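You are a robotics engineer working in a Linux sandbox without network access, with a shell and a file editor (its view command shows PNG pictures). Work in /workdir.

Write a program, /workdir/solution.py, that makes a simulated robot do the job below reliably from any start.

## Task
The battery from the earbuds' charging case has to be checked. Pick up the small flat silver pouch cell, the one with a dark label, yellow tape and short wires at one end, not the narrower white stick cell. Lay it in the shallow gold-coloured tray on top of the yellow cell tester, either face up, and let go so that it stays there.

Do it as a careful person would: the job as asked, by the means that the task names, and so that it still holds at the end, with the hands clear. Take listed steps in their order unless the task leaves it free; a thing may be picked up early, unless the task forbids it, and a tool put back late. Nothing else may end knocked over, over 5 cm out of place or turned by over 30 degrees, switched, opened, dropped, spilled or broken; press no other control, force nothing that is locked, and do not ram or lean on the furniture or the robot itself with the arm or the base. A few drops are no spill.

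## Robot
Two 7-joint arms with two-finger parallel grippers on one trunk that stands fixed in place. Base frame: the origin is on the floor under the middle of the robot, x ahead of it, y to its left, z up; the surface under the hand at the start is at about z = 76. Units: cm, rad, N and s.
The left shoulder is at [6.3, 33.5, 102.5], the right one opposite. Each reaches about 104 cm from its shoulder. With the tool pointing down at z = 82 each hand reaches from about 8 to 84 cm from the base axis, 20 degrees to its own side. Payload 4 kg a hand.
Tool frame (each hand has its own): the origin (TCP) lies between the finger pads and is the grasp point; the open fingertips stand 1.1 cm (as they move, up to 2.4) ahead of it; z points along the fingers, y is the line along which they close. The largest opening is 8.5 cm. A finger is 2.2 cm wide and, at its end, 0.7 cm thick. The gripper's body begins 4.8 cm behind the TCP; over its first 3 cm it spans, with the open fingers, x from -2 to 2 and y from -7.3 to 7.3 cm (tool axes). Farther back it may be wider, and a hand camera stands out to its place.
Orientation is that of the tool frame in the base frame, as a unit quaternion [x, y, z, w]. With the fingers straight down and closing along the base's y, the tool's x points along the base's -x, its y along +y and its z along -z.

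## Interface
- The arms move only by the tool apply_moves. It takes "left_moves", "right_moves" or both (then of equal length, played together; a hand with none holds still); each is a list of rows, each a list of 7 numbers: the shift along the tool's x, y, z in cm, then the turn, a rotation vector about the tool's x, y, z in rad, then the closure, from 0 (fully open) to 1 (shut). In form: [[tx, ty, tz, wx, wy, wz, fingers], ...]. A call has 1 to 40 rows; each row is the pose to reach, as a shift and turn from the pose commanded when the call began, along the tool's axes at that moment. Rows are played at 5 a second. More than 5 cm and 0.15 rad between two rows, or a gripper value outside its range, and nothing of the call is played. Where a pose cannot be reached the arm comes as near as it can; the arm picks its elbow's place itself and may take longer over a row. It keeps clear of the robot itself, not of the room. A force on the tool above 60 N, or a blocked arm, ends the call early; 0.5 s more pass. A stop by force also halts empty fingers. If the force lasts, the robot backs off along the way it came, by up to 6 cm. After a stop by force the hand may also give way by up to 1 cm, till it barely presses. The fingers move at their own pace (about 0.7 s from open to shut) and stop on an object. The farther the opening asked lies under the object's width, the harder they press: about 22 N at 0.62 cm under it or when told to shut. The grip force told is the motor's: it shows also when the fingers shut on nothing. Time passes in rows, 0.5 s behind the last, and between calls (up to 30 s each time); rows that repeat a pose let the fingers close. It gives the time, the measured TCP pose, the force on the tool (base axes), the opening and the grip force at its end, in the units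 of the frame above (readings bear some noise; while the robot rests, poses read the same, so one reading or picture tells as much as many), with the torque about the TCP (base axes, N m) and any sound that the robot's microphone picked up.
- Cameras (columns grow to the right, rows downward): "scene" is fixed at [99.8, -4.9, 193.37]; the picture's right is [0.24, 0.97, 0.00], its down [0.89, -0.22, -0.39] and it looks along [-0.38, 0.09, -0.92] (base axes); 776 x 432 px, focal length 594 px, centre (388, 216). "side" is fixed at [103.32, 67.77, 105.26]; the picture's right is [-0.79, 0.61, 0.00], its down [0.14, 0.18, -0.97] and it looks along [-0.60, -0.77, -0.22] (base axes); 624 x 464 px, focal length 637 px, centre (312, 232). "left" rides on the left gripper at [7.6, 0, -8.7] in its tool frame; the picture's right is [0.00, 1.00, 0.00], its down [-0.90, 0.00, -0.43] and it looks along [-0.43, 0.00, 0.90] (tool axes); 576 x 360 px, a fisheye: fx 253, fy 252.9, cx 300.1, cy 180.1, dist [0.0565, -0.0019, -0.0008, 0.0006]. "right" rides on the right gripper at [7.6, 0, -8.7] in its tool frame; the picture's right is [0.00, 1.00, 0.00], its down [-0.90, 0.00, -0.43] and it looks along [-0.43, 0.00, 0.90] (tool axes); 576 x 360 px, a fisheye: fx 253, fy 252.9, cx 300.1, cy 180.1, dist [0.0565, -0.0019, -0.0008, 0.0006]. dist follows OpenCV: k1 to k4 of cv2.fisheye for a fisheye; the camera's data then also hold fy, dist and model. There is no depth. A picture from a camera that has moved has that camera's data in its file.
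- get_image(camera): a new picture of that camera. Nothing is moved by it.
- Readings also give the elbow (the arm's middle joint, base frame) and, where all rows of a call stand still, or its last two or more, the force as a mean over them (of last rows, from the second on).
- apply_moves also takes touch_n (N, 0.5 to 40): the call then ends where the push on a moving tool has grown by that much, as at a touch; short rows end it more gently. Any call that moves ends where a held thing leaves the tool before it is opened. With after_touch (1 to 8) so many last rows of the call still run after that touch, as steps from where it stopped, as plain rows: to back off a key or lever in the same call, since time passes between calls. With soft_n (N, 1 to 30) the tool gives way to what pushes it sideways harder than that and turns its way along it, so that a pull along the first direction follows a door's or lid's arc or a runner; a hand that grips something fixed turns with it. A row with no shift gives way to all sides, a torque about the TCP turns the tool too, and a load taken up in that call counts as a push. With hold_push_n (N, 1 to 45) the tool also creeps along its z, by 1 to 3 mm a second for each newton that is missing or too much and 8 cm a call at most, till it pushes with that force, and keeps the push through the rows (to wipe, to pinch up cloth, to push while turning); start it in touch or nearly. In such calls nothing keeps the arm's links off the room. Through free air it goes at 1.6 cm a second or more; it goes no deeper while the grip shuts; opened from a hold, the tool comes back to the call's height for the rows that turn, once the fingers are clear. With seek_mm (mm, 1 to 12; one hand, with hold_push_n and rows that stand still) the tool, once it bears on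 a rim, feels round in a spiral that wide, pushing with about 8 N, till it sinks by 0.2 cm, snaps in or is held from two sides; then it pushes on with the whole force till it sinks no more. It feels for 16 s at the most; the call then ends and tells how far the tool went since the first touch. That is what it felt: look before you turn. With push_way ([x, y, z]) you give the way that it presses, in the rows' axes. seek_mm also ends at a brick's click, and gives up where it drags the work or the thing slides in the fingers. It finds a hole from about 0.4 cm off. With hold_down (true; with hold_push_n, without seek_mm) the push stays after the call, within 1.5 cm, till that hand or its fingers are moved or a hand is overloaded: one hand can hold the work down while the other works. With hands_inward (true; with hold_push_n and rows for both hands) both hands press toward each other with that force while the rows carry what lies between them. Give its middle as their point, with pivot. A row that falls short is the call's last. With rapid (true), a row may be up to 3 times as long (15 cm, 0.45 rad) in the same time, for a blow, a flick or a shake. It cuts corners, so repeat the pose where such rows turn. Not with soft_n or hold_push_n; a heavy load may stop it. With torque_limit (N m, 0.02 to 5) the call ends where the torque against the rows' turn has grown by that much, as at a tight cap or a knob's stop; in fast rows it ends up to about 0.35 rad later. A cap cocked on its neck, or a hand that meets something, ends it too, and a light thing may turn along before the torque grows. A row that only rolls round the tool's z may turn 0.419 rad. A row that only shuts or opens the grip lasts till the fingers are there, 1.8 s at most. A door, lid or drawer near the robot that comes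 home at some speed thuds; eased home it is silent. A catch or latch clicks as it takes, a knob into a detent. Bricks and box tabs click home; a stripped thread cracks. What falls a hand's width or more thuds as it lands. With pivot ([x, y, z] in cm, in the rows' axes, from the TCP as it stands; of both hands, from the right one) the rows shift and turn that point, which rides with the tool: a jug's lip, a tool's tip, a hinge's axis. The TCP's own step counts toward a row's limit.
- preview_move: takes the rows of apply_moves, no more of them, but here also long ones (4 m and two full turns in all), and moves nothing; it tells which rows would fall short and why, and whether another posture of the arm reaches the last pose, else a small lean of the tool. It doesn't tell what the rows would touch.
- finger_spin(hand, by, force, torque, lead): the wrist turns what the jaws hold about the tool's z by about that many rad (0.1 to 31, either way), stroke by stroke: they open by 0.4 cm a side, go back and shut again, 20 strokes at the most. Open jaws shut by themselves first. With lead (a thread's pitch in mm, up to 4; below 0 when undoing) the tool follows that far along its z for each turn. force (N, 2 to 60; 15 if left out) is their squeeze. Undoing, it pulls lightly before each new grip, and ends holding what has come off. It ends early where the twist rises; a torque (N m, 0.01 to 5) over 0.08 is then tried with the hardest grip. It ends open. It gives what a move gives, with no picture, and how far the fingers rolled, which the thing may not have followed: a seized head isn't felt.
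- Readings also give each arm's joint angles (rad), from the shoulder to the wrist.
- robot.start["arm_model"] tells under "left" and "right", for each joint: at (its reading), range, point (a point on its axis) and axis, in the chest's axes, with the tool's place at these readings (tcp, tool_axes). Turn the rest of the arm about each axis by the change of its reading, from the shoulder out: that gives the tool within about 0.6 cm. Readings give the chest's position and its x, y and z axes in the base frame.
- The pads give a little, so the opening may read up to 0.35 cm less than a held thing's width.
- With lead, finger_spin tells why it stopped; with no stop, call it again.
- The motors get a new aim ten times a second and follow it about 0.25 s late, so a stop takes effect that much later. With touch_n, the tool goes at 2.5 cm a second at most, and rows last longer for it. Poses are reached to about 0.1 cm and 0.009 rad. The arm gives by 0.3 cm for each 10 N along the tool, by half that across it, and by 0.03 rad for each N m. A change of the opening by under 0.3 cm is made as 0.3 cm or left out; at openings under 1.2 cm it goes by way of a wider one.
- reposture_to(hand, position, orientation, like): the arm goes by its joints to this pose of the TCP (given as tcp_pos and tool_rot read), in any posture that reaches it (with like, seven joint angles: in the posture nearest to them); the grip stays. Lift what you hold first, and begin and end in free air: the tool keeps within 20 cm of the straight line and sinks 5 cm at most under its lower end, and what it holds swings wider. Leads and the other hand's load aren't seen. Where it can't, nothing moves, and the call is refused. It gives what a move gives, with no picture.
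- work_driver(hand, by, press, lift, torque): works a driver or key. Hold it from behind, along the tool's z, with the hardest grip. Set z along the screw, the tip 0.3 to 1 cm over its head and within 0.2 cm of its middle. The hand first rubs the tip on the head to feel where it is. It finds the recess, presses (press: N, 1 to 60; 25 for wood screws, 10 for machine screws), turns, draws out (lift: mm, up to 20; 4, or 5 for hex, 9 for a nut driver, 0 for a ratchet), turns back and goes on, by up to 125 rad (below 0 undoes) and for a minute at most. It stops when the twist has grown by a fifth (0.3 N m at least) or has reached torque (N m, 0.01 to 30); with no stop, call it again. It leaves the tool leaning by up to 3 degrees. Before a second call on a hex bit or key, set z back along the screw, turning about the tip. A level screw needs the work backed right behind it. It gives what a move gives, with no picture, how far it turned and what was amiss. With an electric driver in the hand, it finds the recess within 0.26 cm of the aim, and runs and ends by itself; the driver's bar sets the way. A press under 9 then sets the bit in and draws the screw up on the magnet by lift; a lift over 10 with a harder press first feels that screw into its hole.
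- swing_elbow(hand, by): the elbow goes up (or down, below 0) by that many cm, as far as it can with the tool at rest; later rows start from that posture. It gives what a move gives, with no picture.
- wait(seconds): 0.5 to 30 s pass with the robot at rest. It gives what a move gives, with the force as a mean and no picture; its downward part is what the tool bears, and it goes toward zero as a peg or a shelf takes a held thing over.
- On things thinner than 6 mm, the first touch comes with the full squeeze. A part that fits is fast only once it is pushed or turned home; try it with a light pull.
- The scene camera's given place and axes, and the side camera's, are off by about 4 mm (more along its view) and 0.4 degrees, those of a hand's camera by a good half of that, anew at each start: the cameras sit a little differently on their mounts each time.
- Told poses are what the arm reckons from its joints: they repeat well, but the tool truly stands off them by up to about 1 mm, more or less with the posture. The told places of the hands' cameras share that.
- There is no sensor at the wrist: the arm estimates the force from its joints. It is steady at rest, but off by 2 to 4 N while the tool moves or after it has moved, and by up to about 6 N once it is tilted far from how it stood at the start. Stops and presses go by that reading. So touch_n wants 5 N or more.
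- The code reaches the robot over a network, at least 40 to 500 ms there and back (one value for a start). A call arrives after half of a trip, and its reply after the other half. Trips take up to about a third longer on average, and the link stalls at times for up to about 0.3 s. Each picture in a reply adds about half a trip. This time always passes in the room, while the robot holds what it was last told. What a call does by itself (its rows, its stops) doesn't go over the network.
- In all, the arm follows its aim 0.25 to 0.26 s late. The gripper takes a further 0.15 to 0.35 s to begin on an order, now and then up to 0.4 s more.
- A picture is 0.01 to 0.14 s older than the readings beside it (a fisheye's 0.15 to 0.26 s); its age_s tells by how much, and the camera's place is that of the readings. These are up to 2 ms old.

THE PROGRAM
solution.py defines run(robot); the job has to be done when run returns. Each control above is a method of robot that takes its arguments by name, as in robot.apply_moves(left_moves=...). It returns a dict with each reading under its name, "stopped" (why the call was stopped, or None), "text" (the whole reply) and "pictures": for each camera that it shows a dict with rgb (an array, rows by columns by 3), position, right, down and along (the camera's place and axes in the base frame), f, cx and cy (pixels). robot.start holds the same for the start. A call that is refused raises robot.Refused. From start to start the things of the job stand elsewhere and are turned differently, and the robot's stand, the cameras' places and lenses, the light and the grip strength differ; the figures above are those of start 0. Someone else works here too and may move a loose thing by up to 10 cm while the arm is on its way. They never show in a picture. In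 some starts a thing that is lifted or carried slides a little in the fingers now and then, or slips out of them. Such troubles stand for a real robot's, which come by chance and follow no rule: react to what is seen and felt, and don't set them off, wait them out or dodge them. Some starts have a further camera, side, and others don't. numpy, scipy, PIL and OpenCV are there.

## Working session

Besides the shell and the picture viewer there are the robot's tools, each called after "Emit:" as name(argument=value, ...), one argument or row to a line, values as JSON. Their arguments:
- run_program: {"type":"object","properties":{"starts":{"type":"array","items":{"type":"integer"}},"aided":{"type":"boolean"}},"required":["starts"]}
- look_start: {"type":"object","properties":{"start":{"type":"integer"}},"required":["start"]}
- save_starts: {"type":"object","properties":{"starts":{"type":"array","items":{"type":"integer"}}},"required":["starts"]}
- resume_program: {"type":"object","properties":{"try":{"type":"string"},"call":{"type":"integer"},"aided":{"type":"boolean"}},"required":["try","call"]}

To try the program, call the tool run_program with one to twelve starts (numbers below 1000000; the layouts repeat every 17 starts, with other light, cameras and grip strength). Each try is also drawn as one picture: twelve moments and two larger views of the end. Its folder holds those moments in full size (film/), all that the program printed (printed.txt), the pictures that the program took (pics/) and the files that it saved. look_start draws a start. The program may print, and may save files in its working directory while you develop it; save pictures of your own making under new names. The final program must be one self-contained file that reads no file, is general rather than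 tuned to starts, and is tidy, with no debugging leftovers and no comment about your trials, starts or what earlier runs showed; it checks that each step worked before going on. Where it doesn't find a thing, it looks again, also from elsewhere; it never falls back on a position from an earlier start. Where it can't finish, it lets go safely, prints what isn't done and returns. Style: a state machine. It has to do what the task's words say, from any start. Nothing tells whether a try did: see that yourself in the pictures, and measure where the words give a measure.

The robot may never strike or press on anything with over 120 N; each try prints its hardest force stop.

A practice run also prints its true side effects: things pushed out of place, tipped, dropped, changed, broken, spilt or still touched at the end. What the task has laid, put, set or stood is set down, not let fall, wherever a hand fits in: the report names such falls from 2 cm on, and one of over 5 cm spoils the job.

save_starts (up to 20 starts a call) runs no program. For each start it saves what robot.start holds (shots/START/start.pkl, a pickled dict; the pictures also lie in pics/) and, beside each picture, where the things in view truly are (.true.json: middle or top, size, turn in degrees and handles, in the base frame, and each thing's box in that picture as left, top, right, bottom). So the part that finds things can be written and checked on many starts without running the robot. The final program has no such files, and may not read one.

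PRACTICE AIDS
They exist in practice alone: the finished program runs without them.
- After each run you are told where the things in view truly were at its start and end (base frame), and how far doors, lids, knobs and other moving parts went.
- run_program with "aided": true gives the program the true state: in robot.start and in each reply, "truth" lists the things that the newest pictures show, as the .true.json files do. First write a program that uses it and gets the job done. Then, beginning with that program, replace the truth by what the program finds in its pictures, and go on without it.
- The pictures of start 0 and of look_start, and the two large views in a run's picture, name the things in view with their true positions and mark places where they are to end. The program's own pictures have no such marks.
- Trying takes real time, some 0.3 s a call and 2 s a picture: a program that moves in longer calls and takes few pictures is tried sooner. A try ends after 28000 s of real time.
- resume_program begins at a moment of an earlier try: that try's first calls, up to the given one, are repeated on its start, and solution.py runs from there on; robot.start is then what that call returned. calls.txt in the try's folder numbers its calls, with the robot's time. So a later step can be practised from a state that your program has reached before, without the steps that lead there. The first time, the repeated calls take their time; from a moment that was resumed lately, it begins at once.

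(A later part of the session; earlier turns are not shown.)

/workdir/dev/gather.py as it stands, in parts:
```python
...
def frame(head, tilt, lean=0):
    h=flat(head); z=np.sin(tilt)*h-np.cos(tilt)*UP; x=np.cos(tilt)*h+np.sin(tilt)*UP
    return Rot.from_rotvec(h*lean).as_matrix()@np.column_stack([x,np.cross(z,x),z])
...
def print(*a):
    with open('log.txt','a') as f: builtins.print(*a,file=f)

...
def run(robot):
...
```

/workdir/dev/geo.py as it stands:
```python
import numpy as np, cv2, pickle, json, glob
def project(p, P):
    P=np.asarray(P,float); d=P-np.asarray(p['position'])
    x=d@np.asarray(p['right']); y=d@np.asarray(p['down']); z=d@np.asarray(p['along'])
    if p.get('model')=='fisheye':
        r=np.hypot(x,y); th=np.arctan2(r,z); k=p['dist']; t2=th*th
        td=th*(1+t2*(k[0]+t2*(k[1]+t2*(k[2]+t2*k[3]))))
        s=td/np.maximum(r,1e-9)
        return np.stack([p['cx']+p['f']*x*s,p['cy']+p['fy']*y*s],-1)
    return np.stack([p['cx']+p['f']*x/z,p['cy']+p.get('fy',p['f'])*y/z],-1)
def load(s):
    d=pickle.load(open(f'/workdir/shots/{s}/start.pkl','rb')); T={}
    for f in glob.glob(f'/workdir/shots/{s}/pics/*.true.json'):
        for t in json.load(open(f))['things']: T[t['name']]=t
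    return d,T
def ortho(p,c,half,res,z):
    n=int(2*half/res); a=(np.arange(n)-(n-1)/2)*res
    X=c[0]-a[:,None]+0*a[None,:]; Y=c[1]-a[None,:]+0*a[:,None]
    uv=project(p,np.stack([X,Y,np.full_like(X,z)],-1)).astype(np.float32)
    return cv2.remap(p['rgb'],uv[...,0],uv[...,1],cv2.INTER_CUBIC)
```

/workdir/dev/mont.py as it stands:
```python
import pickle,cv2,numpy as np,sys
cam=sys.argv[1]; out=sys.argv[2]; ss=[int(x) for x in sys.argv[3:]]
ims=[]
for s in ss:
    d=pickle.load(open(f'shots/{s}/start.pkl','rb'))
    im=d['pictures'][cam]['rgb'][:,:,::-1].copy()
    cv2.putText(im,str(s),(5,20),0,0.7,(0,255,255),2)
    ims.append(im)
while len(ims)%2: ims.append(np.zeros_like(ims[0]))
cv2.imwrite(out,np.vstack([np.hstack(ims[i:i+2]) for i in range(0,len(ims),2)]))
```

```bash
cd /workdir; cat > dev/part1.py <<'E'
"""Lay the pouch cell in the tray of the cell tester.

One hand does the whole job. It is tilted forward, with its camera on the upper
side: that lengthens its reach, and the camera looks straight down between the
fingers. Hand positions are those of the toe, the lowest edge of the fingertips.
Units are cm, rad and N, in the base frame.
"""
from collections import namedtuple
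from itertools import product

import cv2
import numpy as np
from scipy.optimize import minimize
from scipy.spatial.transform import Rotation
from scipy.special import ndtr

UP = np.array([0.0, 0.0, 1.0])

# The bench and the things on it.
BENCH_Z = 76.0
BENCH_WINDOW = (np.array([62.0, 0.0]), np.array([36.0, 56.0]))  # middle, half size
CELL_HALF = (1.21, 0.79)      # body without the wires
CELL_THICK = 0.55
TAPE_FROM = 0.58              # along the body, from its middle toward the wires
LABEL_SPAN = (-1.01, 0.33, 0.57)
TAPE_COLOUR = np.array([1.0, 0.8, 0.12])
TRAY_HALF = (3.9, 2.9)
TRAY_RIM = 0.35
TRAY_Z = BENCH_Z + 4.7
TESTER_HALF = (4.7, 3.7)
TESTER_TOP = TRAY_Z + 0.5

Sighting = namedtuple("Sighting", "point yaw score")  # middle of the upper face


def flat(angle):
    return np.array([np.cos(angle), np.sin(angle), 0.0])


def wrap(angle):
    return (angle + np.pi) % (2 * np.pi) - np.pi


def apart(a, b):
    """Level distance between two points."""
    return float(np.hypot(a[0] - b[0], a[1] - b[1]))


def lattice(half_u, half_v, step):
    """Points (u, v) that cover a rectangle about the origin, as rows by columns by 2."""
    axes = [step * np.arange(-round(half / step), round(half / step) + 1) for half in (half_u, half_v)]
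    return np.stack(np.meshgrid(*axes, indexing="ij"), axis=-1)


def spread(point, yaw, uv):
    """Lays points (u, v) level about a point, with u along yaw."""
    return point + uv[..., :1] * flat(yaw) + uv[..., 1:] * flat(yaw + np.pi / 2)


def local(point, yaw, points):
    """The inverse of spread."""
    return (points - point) @ np.column_stack([flat(yaw), flat(yaw + np.pi / 2)])


# ---------------------------------------------------------------- seeing

class View:
    """A picture with its camera."""

    def __init__(self, picture, shift=0.0):
        self.data = picture
        self.rgb = picture["rgb"].astype(np.float32)
        self.axes = np.column_stack([picture[k] for k in ("right", "down", "along")])
        self.origin = np.asarray(picture["position"], float) + shift * self.axes[:, 0]

    def pixels(self, points):
        x, y, z = np.moveaxis((points - self.origin) @ self.axes, -1, 0)
        if self.data.get("model") == "fisheye":
            radius = np.maximum(np.hypot(x, y), 1e-9)
            angle = np.arctan2(radius, z)
            scale = angle * np.polyval([*self.data["dist"][::-1], 1.0], angle ** 2) / radius
        else:
            scale = 1.0 / np.maximum(z, 1e-3)
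        return (self.data["cx"] + self.data["f"] * x * scale,
                self.data["cy"] + self.data.get("fy", self.data["f"]) * y * scale)

    def colours(self, points):
        """The colours at a grid of points; black where they are out of the picture."""
        column, row = (np.clip(a, -9, 9999).astype(np.float32) for a in self.pixels(points))
        return cv2.remap(self.rgb, column, row, cv2.INTER_LINEAR)

    def grain(self, point):
        """The size of a pixel at a point."""
        return np.linalg.norm(point - self.origin) / self.data["f"]

    def at_height(self, point, z):
        """The point at height z that is seen in the same direction."""
        return self.origin + (point - self.origin) * (z - self.origin[2]) / (point[2] - self.origin[2])

    def plan(self, window, z, step):
        """The level plane at height z as seen from above: its points and their colours."""
        middle, half = window
        points = spread(np.array([middle[0], middle[1], z]), 0.0, lattice(*half, step))
        return points, self.colours(points)


def around(point, radius):
    return point[:2], (radius, radius)


def yellowness(rgb):
    """About 0.3 for the tape and for gold; near 0 for grey, red, green and dark."""
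    red, green, blue = np.moveaxis(rgb, -1, 0)
    return (np.minimum(red, green) - blue - 0.3 * np.abs(red - 1.25 * green)) / (red + green + blue + 60)


def patch(uv, u_from, u_to, half_v, blur):
    """A blurred rectangle, sampled at points (u, v)."""
    u, v = uv[..., 0], uv[..., 1]
    return ((ndtr((u - u_from) / blur) - ndtr((u - u_to) / blur))
            * (ndtr((v + half_v) / blur) - ndtr((v - half_v) / blur))).ravel()


class CellFace:
    """The cell from above: yellow tape, silver pouch and label, on a ground of any colour."""

    anchor = np.array([(TAPE_FROM + CELL_HALF[0]) / 2, 0.0])
    yaws = np.radians(np.arange(0, 360, 15))

    def __init__(self, grain, step):
        self.uv = lattice(CELL_HALF[0] + 0.3, CELL_HALF[1] + 0.25, step)
        blur = np.hypot(0.75 * grain, 0.3 * step)
        tape = patch(self.uv, TAPE_FROM, CELL_HALF[0], CELL_HALF[1] + 0.02, blur)
        pouch = patch(self.uv, -CELL_HALF[0], TAPE_FROM, CELL_HALF[1] - 0.02, blur)
        label = patch(self.uv, *LABEL_SPAN, blur)
        grey = np.ones(3)
        columns = [np.kron(tape, TAPE_COLOUR), np.kron(tape, grey),
                   np.kron(pouch - label, grey), np.kron(label, grey)]
        columns += [np.kron(1 - tape - pouch, channel) for channel in np.eye(3)]
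        self.design = np.column_stack(columns).astype(np.float32)
        self.solver = np.linalg.pinv(self.design)

    def rate(self, colours):
        """The share of the contrast in each set of samples that the face explains."""
        samples = colours.reshape(len(colours), -1)
        weights = samples @ self.solver.T
        misfit = np.mean((samples - weights @ self.design.T) ** 2, axis=1) + 9.0
        contrast = colours.reshape(len(colours), -1, 3).var(axis=1).mean(axis=1) + 9.0
        tape, haze, silver, label = weights[:, :4].T
        ground = weights[:, 4:]
        standout = np.linalg.norm(silver[:, None] - ground, axis=1) + np.abs(silver - label)
        plausible = (np.clip((tape - 0.5 * np.maximum(haze, 0)) / (0.35 * np.maximum(silver, 90)), 0, 1)
                     * np.clip(standout / (0.3 * np.maximum(tape, 90)), 0, 1)
                     * np.clip(1.3 * silver / np.maximum(label, 1), 0, 1))
        return (1 - misfit / contrast) * plausible


class TrayFace:
    """The tray from above: a gold floor within a dark rim."""

    anchor = np.zeros(2)
    yaws = np.radians(np.arange(0, 180, 6))

    def __init__(self, grain, step):
        self.uv = lattice(TRAY_HALF[0] + TRAY_RIM, TRAY_HALF[1] + TRAY_RIM, step)
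        floor = patch(self.uv, -TRAY_HALF[0], TRAY_HALF[0], TRAY_HALF[1], np.hypot(0.75 * grain, 0.3 * step))
        self.weights = (floor - floor.mean()) / np.sum((floor - floor.mean()) ** 2)
        self.floor = floor / floor.sum()

    def rate(self, colours):
        """How well each set of samples is filled with gold that ends at the rim."""
        gold = np.clip(yellowness(colours).reshape(len(colours), -1) / 0.16, 0, 1)
        return 0.5 * gold @ self.floor + 0.5 * gold @ self.weights


def scan(face, points, colours, seeds, step, count):
    """Tries a face at every yaw with its anchor on the seed pixels of a plan; gives the best, set apart."""
    rows, columns = np.nonzero(seeds)
    if not len(rows):
        return []
    pad = int(np.abs(face.uv - face.anchor).sum(axis=-1).max() / step) + 2
    padded = np.pad(colours, ((pad, pad), (pad, pad), (0, 0)))
    scores = []
    for yaw in face.yaws:
        reach = np.rint(spread(np.zeros(3), yaw, face.uv - face.anchor) / step).astype(int).reshape(-1, 3) + pad
        scores.append(face.rate(padded[rows[:, None] + reach[:, 0], columns[:, None] + reach[:, 1]]))
    best, yaws = np.max(scores, axis=0), face.yaws[np.argmax(scores, axis=0)]
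    found = []
    for k in np.argsort(-best):
        point = spread(points[rows[k], columns[k]], yaws[k], -face.anchor)
        if all(apart(point, other.point) > 1.5 for other in found):
            found.append(Sighting(point, yaws[k], best[k]))
        if len(found) == count or best[k] < 0.25:
            break
    return found


def fit(view, face_type, guess, step):
    """Refines a sighting; in a close view the apparent size also gives its height."""
    grain = view.grain(guess.point)
    face = face_type(grain, step)
    close = grain < 0.1 * face.uv[-1, -1, 0] / 1.5 and grain < 0.12

    def pose(x):
        point = guess.point + [x[0], x[1], 0.0]
        return view.at_height(point, point[2] + (x[3] if close else 0.0)), guess.yaw + x[2]

    def cost(x):
        return -face.rate(view.colours(spread(*pose(x), face.uv))[None])[0]

    steps = np.diag([0.15, 0.15, 0.1, 0.5][:4 if close else 3])
    result = minimize(cost, 0 * steps[0], method="Nelder-Mead",
                      options=dict(initial_simplex=np.vstack([0 * steps[0], steps]), xatol=0.005, fatol=1e-4))
    point, yaw = pose(result.x)
    return Sighting(point, wrap(yaw), -result.fun)


def cell_sightings(view, window, heights):
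    """Likely places of the cell's upper face at about the given heights, the best first."""
    step, found = 0.1, []
    for z in heights:
        points, colours = view.plan(window, z, step)
        seeds = yellowness(cv2.blur(colours, (3, 3))) > 0.13
        seeds[1::2] = seeds[:, 1::2] = False
        face = CellFace(view.grain(points.mean(axis=(0, 1))), 0.15)
        found += [fit(view, CellFace, guess, 0.07) for guess in scan(face, points, colours, seeds, step, 4)]
    return sorted(found, key=lambda sighting: -sighting.score)


def tray_sighting(view, window):
    """The likeliest place of the tray's floor, or None."""
    step = 0.2
    points, colours = view.plan(window, TRAY_Z, step)
    seeds = cv2.blur((yellowness(colours) > 0.1).astype(np.float32), (25, 25)) > 0.65
    seeds[1::2] = seeds[:, 1::2] = False
    face = TrayFace(view.grain(points.mean(axis=(0, 1))), 0.25)
    found = [fit(view, TrayFace, guess, 0.1) for guess in scan(face, points, colours, seeds, step, 2)]
    return max(found, key=lambda sighting: sighting.score, default=None)


def camera_shift(view, tcp, axes):
    """How far a hand camera truly sits to its right, from the mirror line of the shut fingers."""
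    step, half_span, half_search = 0.02, 30, 35
    zy = lattice(1.4, step * (half_span + half_search), step) + [0.5, 0.0]
    points = tcp + 1.1 * axes[:, 0] + zy[..., :1] * axes[:, 2] + zy[..., 1:] * axes[:, 1]
    slope = np.gradient(view.colours(points).mean(axis=(0, 2)))
    spans = np.lib.stride_tricks.sliding_window_view(slope, 2 * half_span + 1)
    half = spans[:, half_span:], spans[:, half_span::-1]
    mirror = -np.sum(half[0] * half[1], axis=1) / np.sum(spans ** 2, axis=1) * 2
    return -step * (np.argmax(mirror) - half_search), mirror
E
cat > dev/ev1.py <<'E'
import sys,time,glob
from geo import load
from part1 import *
def body(T):
    c=T['pouch cell']; yaw=np.radians(c['yaw']); b=np.array(c['centre'])-0.69*flat(yaw); b[2]+=0.27
    return b,yaw
cam=sys.argv[1]
for s in sorted(int(x.split('/')[-1]) for x in glob.glob('../shots/*')):
    d,T=load(s)
    if cam not in d['pictures']: continue
    v=View(d['pictures'][cam]); b,yaw=body(T); t=time.time()
    F=cell_sightings(v,BENCH_WINDOW,[76.65]); t1=time.time()-t
    good=[f for f in F if apart(f.point,b)<3]; bad=[f for f in F if apart(f.point,b)>=3]
    tr=tray_sighting(v,BENCH_WINDOW); tt=np.array(T['cell tester tray']['top'])
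    print(s,'cell',*(['%.2f d%.1f y%.0f'%(good[0].score,apart(good[0].point,b),np.degrees(wrap(good[0].yaw-yaw)))] if good else ['--']),'bad',*(['%.2f'%bad[0].score,(bad[0].point-tt+[71.5,-8,0])[:2].round()] if bad else []),'| tray',*(['%.2f d%.1f y%.0f'%(tr.score,apart(tr.point,tt),np.degrees(wrap(2*tr.yaw-np.pi)/2))] if tr else ['--']),'t%.1f %.1f'%(t1,time.time()-t-t1))
E
cd dev; python3 ev1.py scene
```

```text
0 cell 0.74 d0.8 y-0 bad 0.64 [ 68. -12.] | tray 0.81 d1.9 y-89 t0.8 0.1
1 cell 0.83 d0.2 y-1 bad 0.76 [78. 17.] | tray 0.80 d0.2 y0 t0.7 0.1
2 cell 0.79 d0.4 y-1 bad 0.62 [79. 17.] | tray 0.77 d1.3 y90 t0.8 0.1
3 cell 0.85 d0.7 y-0 bad 0.71 [73. 16.] | tray 0.79 d1.9 y-90 t0.7 0.1
4 cell 0.83 d1.1 y0 bad 0.57 [69. -4.] | tray 0.79 d2.0 y-89 t0.8 0.1
5 cell 0.88 d0.8 y-0 bad 0.63 [76. -6.] | tray 0.82 d2.3 y-90 t0.7 0.1
6 cell 0.82 d1.0 y-0 bad 0.75 [77. 17.] | tray 0.80 d2.9 y-90 t0.8 0.1
7 cell 0.83 d0.6 y1 bad 0.63 [76. -5.] | tray 0.81 d1.5 y-89 t0.8 0.1
8 cell 0.75 d0.2 y0 bad 0.57 [ 67. -11.] | tray 0.76 d2.0 y90 t0.6 0.1
9 cell 0.83 d0.9 y-0 bad 0.66 [ 72. -13.] | tray 0.80 d0.8 y90 t0.6 0.1
10 cell 0.84 d0.5 y1 bad 0.73 [79. 17.] | tray 0.78 d0.8 y0 t0.7 0.1
11 cell 0.89 d0.8 y1 bad 0.64 [67. -4.] | tray 0.82 d1.5 y-90 t0.8 0.1
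12 cell 0.89 d0.2 y0 bad 0.75 [79. 17.] | tray 0.80 d0.5 y-0 t0.6 0.1
13 cell 0.78 d0.6 y0 bad 0.67 [72. -3.] | tray 0.80 d1.3 y89 t0.8 0.1
14 cell 0.83 d0.4 y0 bad 0.66 [72. -3.] | tray 0.78 d1.0 y-90 t0.7 0.1
15 cell 0.93 d0.8 y-0 bad 0.69 [78. 16.] | tray 0.78 d1.3 y-89 t0.8 0.1
16 cell 0.91 d0.4 y-0 bad 0.75 [73. -3.] | tray 0.79 d1.1 y90 t0.8 0.1
17 cell -- bad 0.75 [78. 17.] | tray 0.82 d0.5 y-1 t0.8 0.2
18 cell 0.86 d0.2 y-1 bad 0.72 [72. -3.] | tray 0.80 d1.5 y90 t0.9 0.2
19 cell 0.85 d0.3 y0 bad 0.68 [74. 16.] | tray 0.78 d1.1 y89 t0.8 0.2
20 cell 0.77 d0.5 y-0 bad 0.66 [74. 17.] | tray 0.76 d1.3 y90 t0.7 0.1
21 cell 0.80 d1.2 y-0 bad 0.61 [78. 20.] | tray 0.77 d1.1 y90 t0.8 0.2
22 cell 0.82 d0.3 y-1 bad 0.68 [76. 16.] | tray 0.81 d2.6 y90 t0.8 0.1
23 cell 0.83 d1.1 y-0 bad 0.81 [79. 17.] | tray 0.80 d2.2 y-90 t0.7 0.1
24 cell 0.84 d0.2 y1 bad 0.75 [78. 17.] | tray 0.79 d1.4 y89 t0.9 0.1
25 cell 0.88 d0.4 y0 bad 0.68 [ 68. -12.] | tray 0.85 d2.0 y89 t0.8 0.2
26 cell 0.88 d0.8 y1 bad 0.81 [78. 18.] | tray 0.80 d2.5 y-90 t0.7 0.1
27 cell 0.89 d0.7 y1 bad 0.71 [81. 18.] | tray 0.78 d2.1 y89 t0.8 0.1
28 cell -- bad 0.76 [82. 19.] | tray 0.80 d1.8 y-1 t0.7 0.1
29 cell 0.89 d0.4 y0 bad 0.69 [80. 19.] | tray 0.78 d1.5 y90 t0.8 0.1
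30 cell 0.86 d1.0 y-0 bad 0.68 [70. -3.] | tray 0.79 d1.0 y89 t0.8 0.1
31 cell 0.86 d0.3 y-0 bad 0.70 [78. 17.] | tray 0.80 d1.5 y-90 t0.7 0.1
32 cell 0.91 d0.6 y0 bad 0.75 [78. 17.] | tray 0.80 d0.5 y-1 t0.6 0.1
33 cell -- bad 0.73 [78. 17.] | tray 0.82 d0.4 y-0 t0.6 0.1
34 cell 0.95 d0.3 y-1 bad 0.70 [74. 17.] | tray 0.82 d1.1 y-90 t0.8 0.1
35 cell 0.93 d0.3 y0 bad 0.78 [79. 17.] | tray 0.78 d2.1 y-89 t0.6 0.1
36 cell 0.89 d0.9 y1 bad 0.81 [79. 17.] | tray 0.84 d3.7 y89 t1.0 0.2
```

```bash
cd /workdir/dev; python3 - <<'E'
s=open('part1.py').read()
a=s.index("        self.design = np.column_stack(columns)"); b=s.index("def scan(")
s=s[:a]+'''        self.design = np.column_stack(columns).astype(np.float32)
        self.solver = np.linalg.pinv(self.design)
        tape_alone = columns[:2] + [np.kron(1 - tape, channel) for channel in np.eye(3)]
        self.bases = [np.linalg.qr(np.column_stack(c))[0].astype(np.float32) for c in (columns, tape_alone)]

    def rate(self, colours):
        """For each set of samples, how much better the whole face fits than a mere yellow spot."""
        samples = colours.reshape(len(colours), -1)
        whole, spot = (np.mean((samples - samples @ b @ b.T) ** 2, axis=1) + 16.0 for b in self.bases)
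        tape, haze, silver, label = (samples @ self.solver[:4].T).T
        yellow = np.clip((tape - 0.5 * np.maximum(haze, 0)) / (0.35 * np.maximum(silver, 90)), 0, 1)
        bright = np.clip(silver / np.maximum(0.8 * label, 0.4 * np.maximum(tape, 50)), 0, 1)
        return (1 - whole / spot) * yellow * bright


class TrayFace:
    """The tray from above: a gold floor within a dark rim."""

    anchor = np.zeros(2)
    yaws = np.radians(np.arange(0, 180, 5))

    def __init__(self, grain, step):
        along = np.linspace(-0.9, 0.9, int(2 * TRAY_HALF[1] / step))[:, None]
        normals = np.array([[1, 0], [-1, 0], [0, 1], [0, -1]])[:, None]
        edges = (normals + along * normals[..., ::-1]) * TRAY_HALF
        self.uv = np.stack([edges * 0.4, edges * 0.7, edges - normals * (0.15 + grain), edges + normals * 0.15])
        self.uv = self.uv.reshape(16, -1, 2)

    @staticmethod
    def rate(colours):
        """For each set of samples, how well gold fills the floor and ends at all four sides."""
        rings = colours.reshape(len(colours), 4, 4, -1, 3)
        filled = np.clip(yellowness(rings[:, :3]) / 0.12, 0, 1).mean(axis=(1, 2, 3))
        inner, rim = rings[:, 2, ..., 0], rings[:, 3, ..., 0]
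        sides = np.clip(1 - rim / (inner + 1), -0.3, 1).mean(axis=2)
        return filled ** 2 * (sides.mean(axis=1) + sides.min(axis=1)) / 2


'''+s[b:]
s=s.replace("    close = grain < 0.1 * face.uv[-1, -1, 0] / 1.5 and grain < 0.12\n","    close = grain < 0.12\n")
s=s.replace("    seeds[1::2] = seeds[:, 1::2] = False\n    face = TrayFace(view.grain(points.mean(axis=(0, 1))), 0.25)\n    found = [fit(view, TrayFace, guess, 0.1)","    face = TrayFace(view.grain(points.mean(axis=(0, 1))), 0.8)\n    found = [fit(view, TrayFace, guess, 0.3)")
s=s.replace("TRAY_RIM = 0.35\n","").replace("best[k] < 0.25","best[k] < 0.15")
open('part1.py','w').write(s)
E
python3 ev1.py scene; python3 - <<'E'
from geo import *
for s in (17,28,33):
    d,T=load(s); print(s,project(d['pictures']['scene'],T['pouch cell']['centre']))
E
cd ..; python3 dev/mont.py scene dev/a.png 17 28 33 36
```

```text
0 cell 0.64 d0.8 y-0 bad 0.25 [ 68. -45.] | tray 0.77 d0.7 y0 t0.5 0.1
1 cell 0.78 d0.2 y-1 bad 0.25 [76. -8.] | tray 0.50 d0.1 y0 t0.5 0.1
2 cell 0.74 d0.3 y-1 bad 0.26 [76. 16.] | tray 0.51 d0.3 y-0 t0.5 0.1
3 cell 0.79 d0.7 y-0 bad 0.26 [77. 18.] | tray 0.63 d0.6 y0 t0.4 0.1
4 cell 0.77 d1.1 y-0 bad 0.22 [66. -6.] | tray 0.60 d1.1 y0 t0.6 0.1
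5 cell 0.81 d0.8 y-0 bad 0.24 [ 73. -16.] | tray 0.39 d0.9 y0 t0.5 0.1
6 cell 0.76 d1.0 y0 bad 0.23 [76. 19.] | tray 0.66 d1.2 y-0 t0.5 0.1
7 cell 0.76 d0.6 y1 bad 0.28 [ 68. -47.] | tray 0.69 d0.5 y1 t0.5 0.1
8 cell 0.65 d0.2 y0 bad 0.26 [77. 18.] | tray 0.68 d0.3 y-0 t0.4 0.1
9 cell 0.78 d0.9 y0 bad 0.31 [ 73. -14.] | tray 0.65 d0.6 y-0 t0.4 0.1
10 cell 0.79 d0.5 y1 bad 0.30 [ 68. -44.] | tray 0.49 d0.6 y-1 t0.5 0.1
11 cell 0.85 d0.8 y1 bad 0.25 [77. 18.] | tray 0.39 d0.7 y-1 t0.5 0.1
12 cell 0.85 d0.2 y0 bad 0.30 [76. 16.] | tray 0.47 d0.3 y0 t0.5 0.1
13 cell 0.66 d0.6 y-0 bad 0.21 [ 71. -43.] | tray 0.72 d0.4 y-0 t0.6 0.1
14 cell 0.76 d0.4 y0 bad 0.23 [77. 19.] | tray 0.70 d0.2 y0 t0.5 0.1
15 cell 0.91 d0.8 y-0 bad 0.24 [77. 18.] | tray 0.65 d0.6 y0 t0.5 0.1
16 cell 0.88 d0.4 y-0 bad 0.24 [77. 19.] | tray 0.67 d0.3 y-0 t0.5 0.1
17 cell 0.65 d0.7 y-0 bad 0.33 [75. 18.] | tray 0.54 d0.7 y-1 t0.5 0.1
18 cell 0.80 d0.2 y-1 bad 0.33 [ 68. -45.] | tray 0.77 d0.3 y-1 t0.6 0.1
19 cell 0.80 d0.3 y0 bad 0.22 [67. -7.] | tray 0.70 d0.2 y-0 t0.5 0.1
20 cell 0.71 d0.5 y-1 bad 0.24 [78. 19.] | tray 0.75 d0.5 y0 t0.4 0.1
21 cell 0.73 d1.2 y1 bad 0.28 [75. 17.] | tray 0.66 d1.0 y0 t0.5 0.1
22 cell 0.69 d0.3 y-0 bad 0.34 [ 67. -45.] | tray 0.67 d0.0 y-0 t0.5 0.1
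23 cell 0.79 d1.1 y-0 bad 0.30 [68. -8.] | tray 0.54 d0.9 y-0 t0.5 0.1
24 cell 0.79 d0.2 y1 bad 0.25 [78. 18.] | tray 0.64 d0.1 y-0 t0.5 0.1
25 cell 0.82 d0.4 y1 bad 0.34 [ 68. -45.] | tray 0.45 d0.5 y0 t0.4 0.1
26 cell 0.84 d0.8 y0 bad 0.25 [77. 19.] | tray 0.54 d0.8 y-0 t0.5 0.1
27 cell 0.85 d0.7 y1 bad 0.26 [ 76. -11.] | tray 0.46 d0.9 y-1 t0.5 0.1
28 cell 0.84 d1.7 y-0 bad 0.27 [77. 19.] | tray 0.42 d1.6 y-0 t0.5 0.1
29 cell 0.85 d0.4 y-0 bad 0.24 [ 72. -14.] | tray 0.56 d0.3 y0 t0.5 0.1
30 cell 0.80 d1.0 y-1 bad 0.25 [77. 17.] | tray 0.54 d0.8 y-0 t0.5 0.1
31 cell 0.80 d0.3 y-0 bad 0.26 [76. 16.] | tray 0.53 d0.4 y0 t0.5 0.1
32 cell 0.89 d0.6 y0 bad 0.28 [75. 16.] | tray 0.57 d0.7 y-0 t0.4 0.1
33 cell 0.44 d0.0 y-0 bad 0.26 [76. 16.] | tray 0.73 d0.3 y0 t0.4 0.1
34 cell 0.93 d0.4 y-1 bad 0.28 [77. 19.] | tray 0.60 d0.2 y0 t0.5 0.1
35 cell 0.91 d0.3 y0 bad 0.26 [78. 18.] | tray 0.56 d0.5 y0 t0.4 0.1
36 cell 0.86 d0.8 y1 bad 0.39 [ 68. -49.] | tray 0.52 d1.1 y0 t0.6 0.1
17 [292.39610839 217.5209386 ]
28 [322.72364284 179.60713795]
33 [381.18534154 154.43783889]
```

View /workdir/dev/a.png

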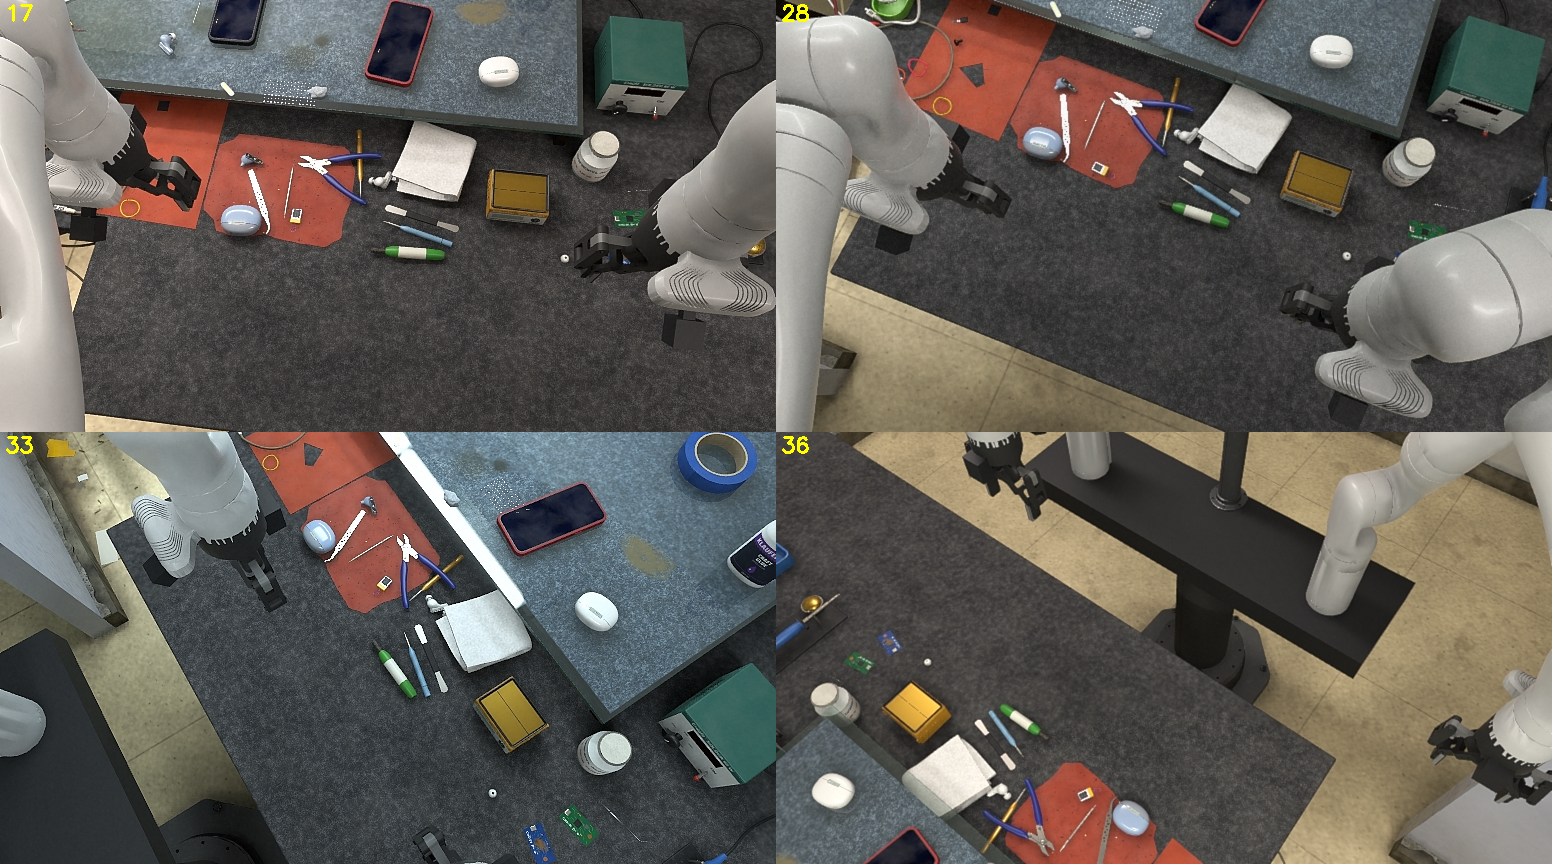

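```bash
cd /workdir/dev; python3 - <<'E'
s=open('part1.py').read()
s=s.replace('self.rgb = picture["rgb"].astype(np.float32)','self.rgb = cv2.GaussianBlur(picture["rgb"].astype(np.float32), (0, 0), 0.6)')
s=s.replace("blur = np.hypot(0.75 * grain, 0.3 * step)","blur = np.hypot(0.9 * grain, 0.3 * step)")
open('part1.py','w').write(s)
E
cat > ev1s.py <<'E'
import subprocess,sys,re,numpy as np
for cam in ('scene','left','right','side'):
    L=subprocess.run(['python3','ev1.py',cam],capture_output=True,text=True).stdout.splitlines()
    g=[(float(m.group(1)) if (m:=re.search(r'cell (\d\S+)',l)) else 0) for l in L]; b=[(float(m.group(1)) if (m:=re.search(r'bad (\d\S+)',l)) else 0) for l in L]
    t=[((float(m.group(1)),float(m.group(2))) if (m:=re.search(r'tray (-?\d\S+) d(\S+)',l)) else (0,0)) for l in L]
    print(cam,'cell',np.sort(g)[[0,1,2,3,5,8,12,18]],'bad',np.sort(b)[-4:],'tray good',np.sort([a for a,d in t if d<2.5])[[0,1,2,3,5,8,12,18]],'tray bad',sorted([(a,d) for a,d in t if d>=2.5])[-3:])
E
python3 ev1s.py
cat > ev2.py <<'E'
import sys,time,glob,pickle
from part1 import *
def body(T):
    c=T['pouch cell']; yaw=np.radians(c['yaw']); b=np.array(c['centre'])-0.69*flat(yaw); b[2]+=0.27
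    return b,yaw
for d in sorted(glob.glob('../runs/00[34]_*')):
    def L(tag): return pickle.load(open(sorted(glob.glob(f'{d}/shot*_{tag}_left.pkl'))[0],'rb'))
    p,st,T=L('look'); R=Rotation.from_quat(st['left_tool_rot']).as_matrix()
    sh,m=camera_shift(View(p),np.array(st['left_tcp_pos']),R)
    out='%s sh%+.2f(%.2f)'%(d.split('start')[1].rjust(2),sh,m.max())
    for tag in ('look','hover','low','down','lift','check'):
        p,st,T=L(tag); R=Rotation.from_quat(st['left_tool_rot']).as_matrix(); v=View(p,sh); b,yaw=body(T)
        F=cell_sightings(v,around(b,14 if tag in('look','hover') else 4),[b[2]])
        if not F: out+=' | --'; continue
        f=F[0]; e=f.point-b; hd=np.array([R[0,0],R[1,0],0]); hd/=np.linalg.norm(hd)
        out+=' | %.2f'%f.score
        if tag in('look','hover','low','lift'): out+=' %+.2f %+.2f %+.2f %+.0f'%(e@hd,e@R[:,1],e[2],np.degrees(wrap(f.yaw-yaw)))
        if tag in('look','check'): out+=' b%.2f'%max([g.score for g in F if apart(g.point,b)>2]+[0])
    for tag in ('pre','check'):
        p,st,T=L(tag); tt=np.array(T['cell tester tray']['top']); tr=tray_sighting(View(p,sh),around(tt,14))
        out+=' | T%.2f %.1f %+.1f'%(tr.score,apart(tr.point,tt),tr.point[2]-80.7)
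    print(out)
E
python3 ev2.py
```

```text
scene cell [0.57 0.71 0.76 0.78 0.78 0.81 0.82 0.85] bad [0.34 0.36 0.37 0.38] tray good [0.32 0.33 0.36 0.36 0.39 0.4  0.46 0.52] tray bad []
left cell [0.   0.   0.   0.   0.56 0.62 0.64 0.7 ] bad [0.48 0.49 0.5  0.56] tray good [0.   0.12 0.13 0.17 0.2  0.23 0.26 0.27] tray bad [(0.15, 6.1), (0.22, 6.0), (0.23, 5.6)]
right cell [0. 0. 0. 0. 0. 0. 0. 0.] bad [0.45 0.57 0.59 0.61] tray good [0.19 0.22 0.28 0.3  0.34 0.36 0.39 0.41] tray bad [(0.14, 3.3), (0.17, 2.6)]
side cell [0.   0.   0.   0.   0.28 0.39 0.45 0.48] bad [0.55 0.55 0.59 0.61] tray good [0.14 0.16 0.17 0.2  0.2  0.23 0.3  0.35] tray bad [(0.15, 6.4), (0.36, 2.5), (0.52, 4.1)]
 1 sh-0.10(0.93) | 0.92 +0.12 +0.05 -0.16 -1 b0.39 | 0.91 -0.04 +0.13 -0.05 -1 | 0.84 -0.10 +0.06 -0.01 -0 | 0.74 | 0.54 -0.06 +0.12 -0.18 -0 | 0.79 b0.00 | T0.63 0.2 +0.7 | T0.58 0.1 +0.6
 2 sh+0.12(0.93) | 0.90 +0.17 -0.13 +0.24 -0 b0.31 | 0.91 +0.06 -0.02 +0.28 -0 | 0.64 +0.05 -0.04 +0.33 +1 | 0.49 | 0.53 -0.28 -0.37 -0.70 -10 | 0.72 b0.00 | T0.62 0.1 +0.7 | T0.57 0.1 +0.6
 3 sh-0.04(0.99) | 0.89 +0.18 +0.05 -0.42 -1 b0.33 | 0.81 +0.32 +0.00 -0.26 -0 | 0.67 +0.19 +0.05 -0.36 -0 | 0.63 | 0.42 +0.52 +0.35 +0.32 -0 | 0.90 b0.00 | T0.64 0.1 +0.2 | T0.61 0.1 +0.3
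 4 sh-0.06(0.95) | 0.90 +0.16 -0.04 -0.07 +0 b0.33 | 0.89 +0.06 -0.03 +0.17 -0 | 0.81 +0.05 -0.06 +0.13 -0 | 0.80 | 0.55 +0.03 -0.10 -0.03 -1 | 0.73 b0.00 | T0.57 0.0 +0.7 | T0.55 0.0 +0.7
 5 sh+0.14(0.98) | 0.89 +0.38 -0.01 -0.07 -0 b0.34 | 0.85 +0.14 +0.16 -0.24 -0 | 0.82 +0.12 +0.10 -0.19 +0 | 0.76 | 0.47 +0.07 +0.02 -0.51 -1 | 0.90 b0.00 | T0.54 0.2 +0.6 | T0.50 0.2 +0.5
 8 sh+0.18(0.95) | 0.90 +0.08 +0.05 -0.35 -0 b0.36 | 0.87 -0.02 -0.00 -0.37 +0 | 0.85 +0.01 -0.01 -0.30 -0 | 0.80 | 0.53 -0.03 +0.03 -0.40 -0 | 0.87 b0.00 | T0.53 0.1 +0.4 | T0.51 0.1 +0.3
10 sh+0.04(0.93) | 0.91 +0.07 -0.07 -0.21 +0 b0.33 | 0.82 -0.11 -0.05 -0.13 +0 | 0.71 -0.15 -0.03 +0.24 +1 | 0.73 | 0.46 -0.11 +0.02 -0.30 -0 | 0.85 b0.00 | T0.65 0.1 +0.6 | T0.59 0.1 +0.5
11 sh-0.30(0.98) | 0.92 +0.17 -0.04 -0.72 -0 b0.32 | 0.79 +0.10 -0.25 -0.50 -0 | 0.76 +0.08 -0.17 -0.59 -0 | 0.73 | 0.49 -0.03 -0.21 -0.89 -1 | 0.87 b0.00 | T0.62 0.2 +0.1 | T0.60 0.2 +0.1
12 sh-0.12(0.92) | 0.89 +0.30 -0.03 -0.32 -0 b0.35 | 0.85 +0.27 -0.06 -0.33 -0 | 0.74 +0.13 -0.13 -0.18 -1 | 0.70 | 0.34 +0.42 +0.22 +0.07 +2 | 0.80 b0.00 | T0.63 0.4 +0.2 | T0.58 0.4 +0.4
13 sh+0.10(0.95) | 0.84 +0.09 -0.08 -0.20 -1 b0.23 | 0.75 +0.03 -0.05 -0.06 -0 | 0.57 -0.01 -0.04 -0.24 -1 | 0.52 | 0.37 +0.16 -0.39 +0.04 -0 | 0.87 b0.00 | T0.65 0.0 +0.4 | T0.63 0.0 +0.3
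14 sh-0.04(0.97) | 0.85 -0.07 -0.09 +0.04 -0 b0.34 | 0.83 -0.07 -0.07 -0.14 -0 | 0.73 -0.04 -0.08 -0.07 -1 | 0.71 | 0.48 -0.05 -0.01 -0.42 -1 | 0.81 b0.00 | T0.58 0.1 +0.2 | T0.53 0.1 +0.3
15 sh-0.00(0.94) | 0.88 +0.52 +0.02 +0.10 -0 b0.35 | 0.90 +0.49 -0.03 +0.16 -0 | 0.79 +0.45 +0.01 -0.03 +1 | 0.69 | 0.46 +0.47 +0.01 -0.19 +0 | 0.76 b0.00 | T0.57 0.5 +0.4 | T0.53 0.6 +0.4
16 sh+0.14(0.95) | 0.91 +0.14 -0.09 -0.23 +0 b0.32 | 0.91 -0.03 +0.01 -0.07 +0 | 0.84 -0.02 -0.01 -0.23 +1 | 0.75 | 0.50 +0.02 -0.12 -0.15 -0 | 0.73 b0.00 | T0.68 0.3 +0.5 | T0.62 0.1 +0.4
 6 sh-0.36(0.97) | 0.85 +0.19 +0.03 -0.19 -0 b0.36 | 0.75 +0.28 +0.03 -0.11 -0 | 0.64 +0.20 +0.04 -0.13 -2 | 0.56 | 0.48 +0.25 -0.16 -0.31 -0 | 0.86 b0.00 | T0.61 0.1 +0.3 | T0.59 0.2 +0.4
 7 sh-0.04(0.98) | 0.84 +0.24 -0.13 -0.33 +0 b0.29 | 0.76 +0.13 +0.07 -0.22 -0 | 0.67 +0.15 -0.00 -0.28 -1 | 0.49 | 0.47 +0.27 -0.22 -0.28 -2 | 0.83 b0.00 | T0.68 0.2 +0.1 | T0.65 0.1 -0.0
 9 sh+0.04(0.94) | 0.91 -0.21 -0.24 -0.31 +1 b0.30 | 0.92 -0.12 -0.13 -0.27 +1 | 0.79 -0.13 -0.16 -0.28 +0 | 0.76 | 0.34 -0.98 +0.58 -4.10 +6 | 0.77 b0.00 | T0.60 0.3 +0.2 | T0.56 0.3 +0.4
```

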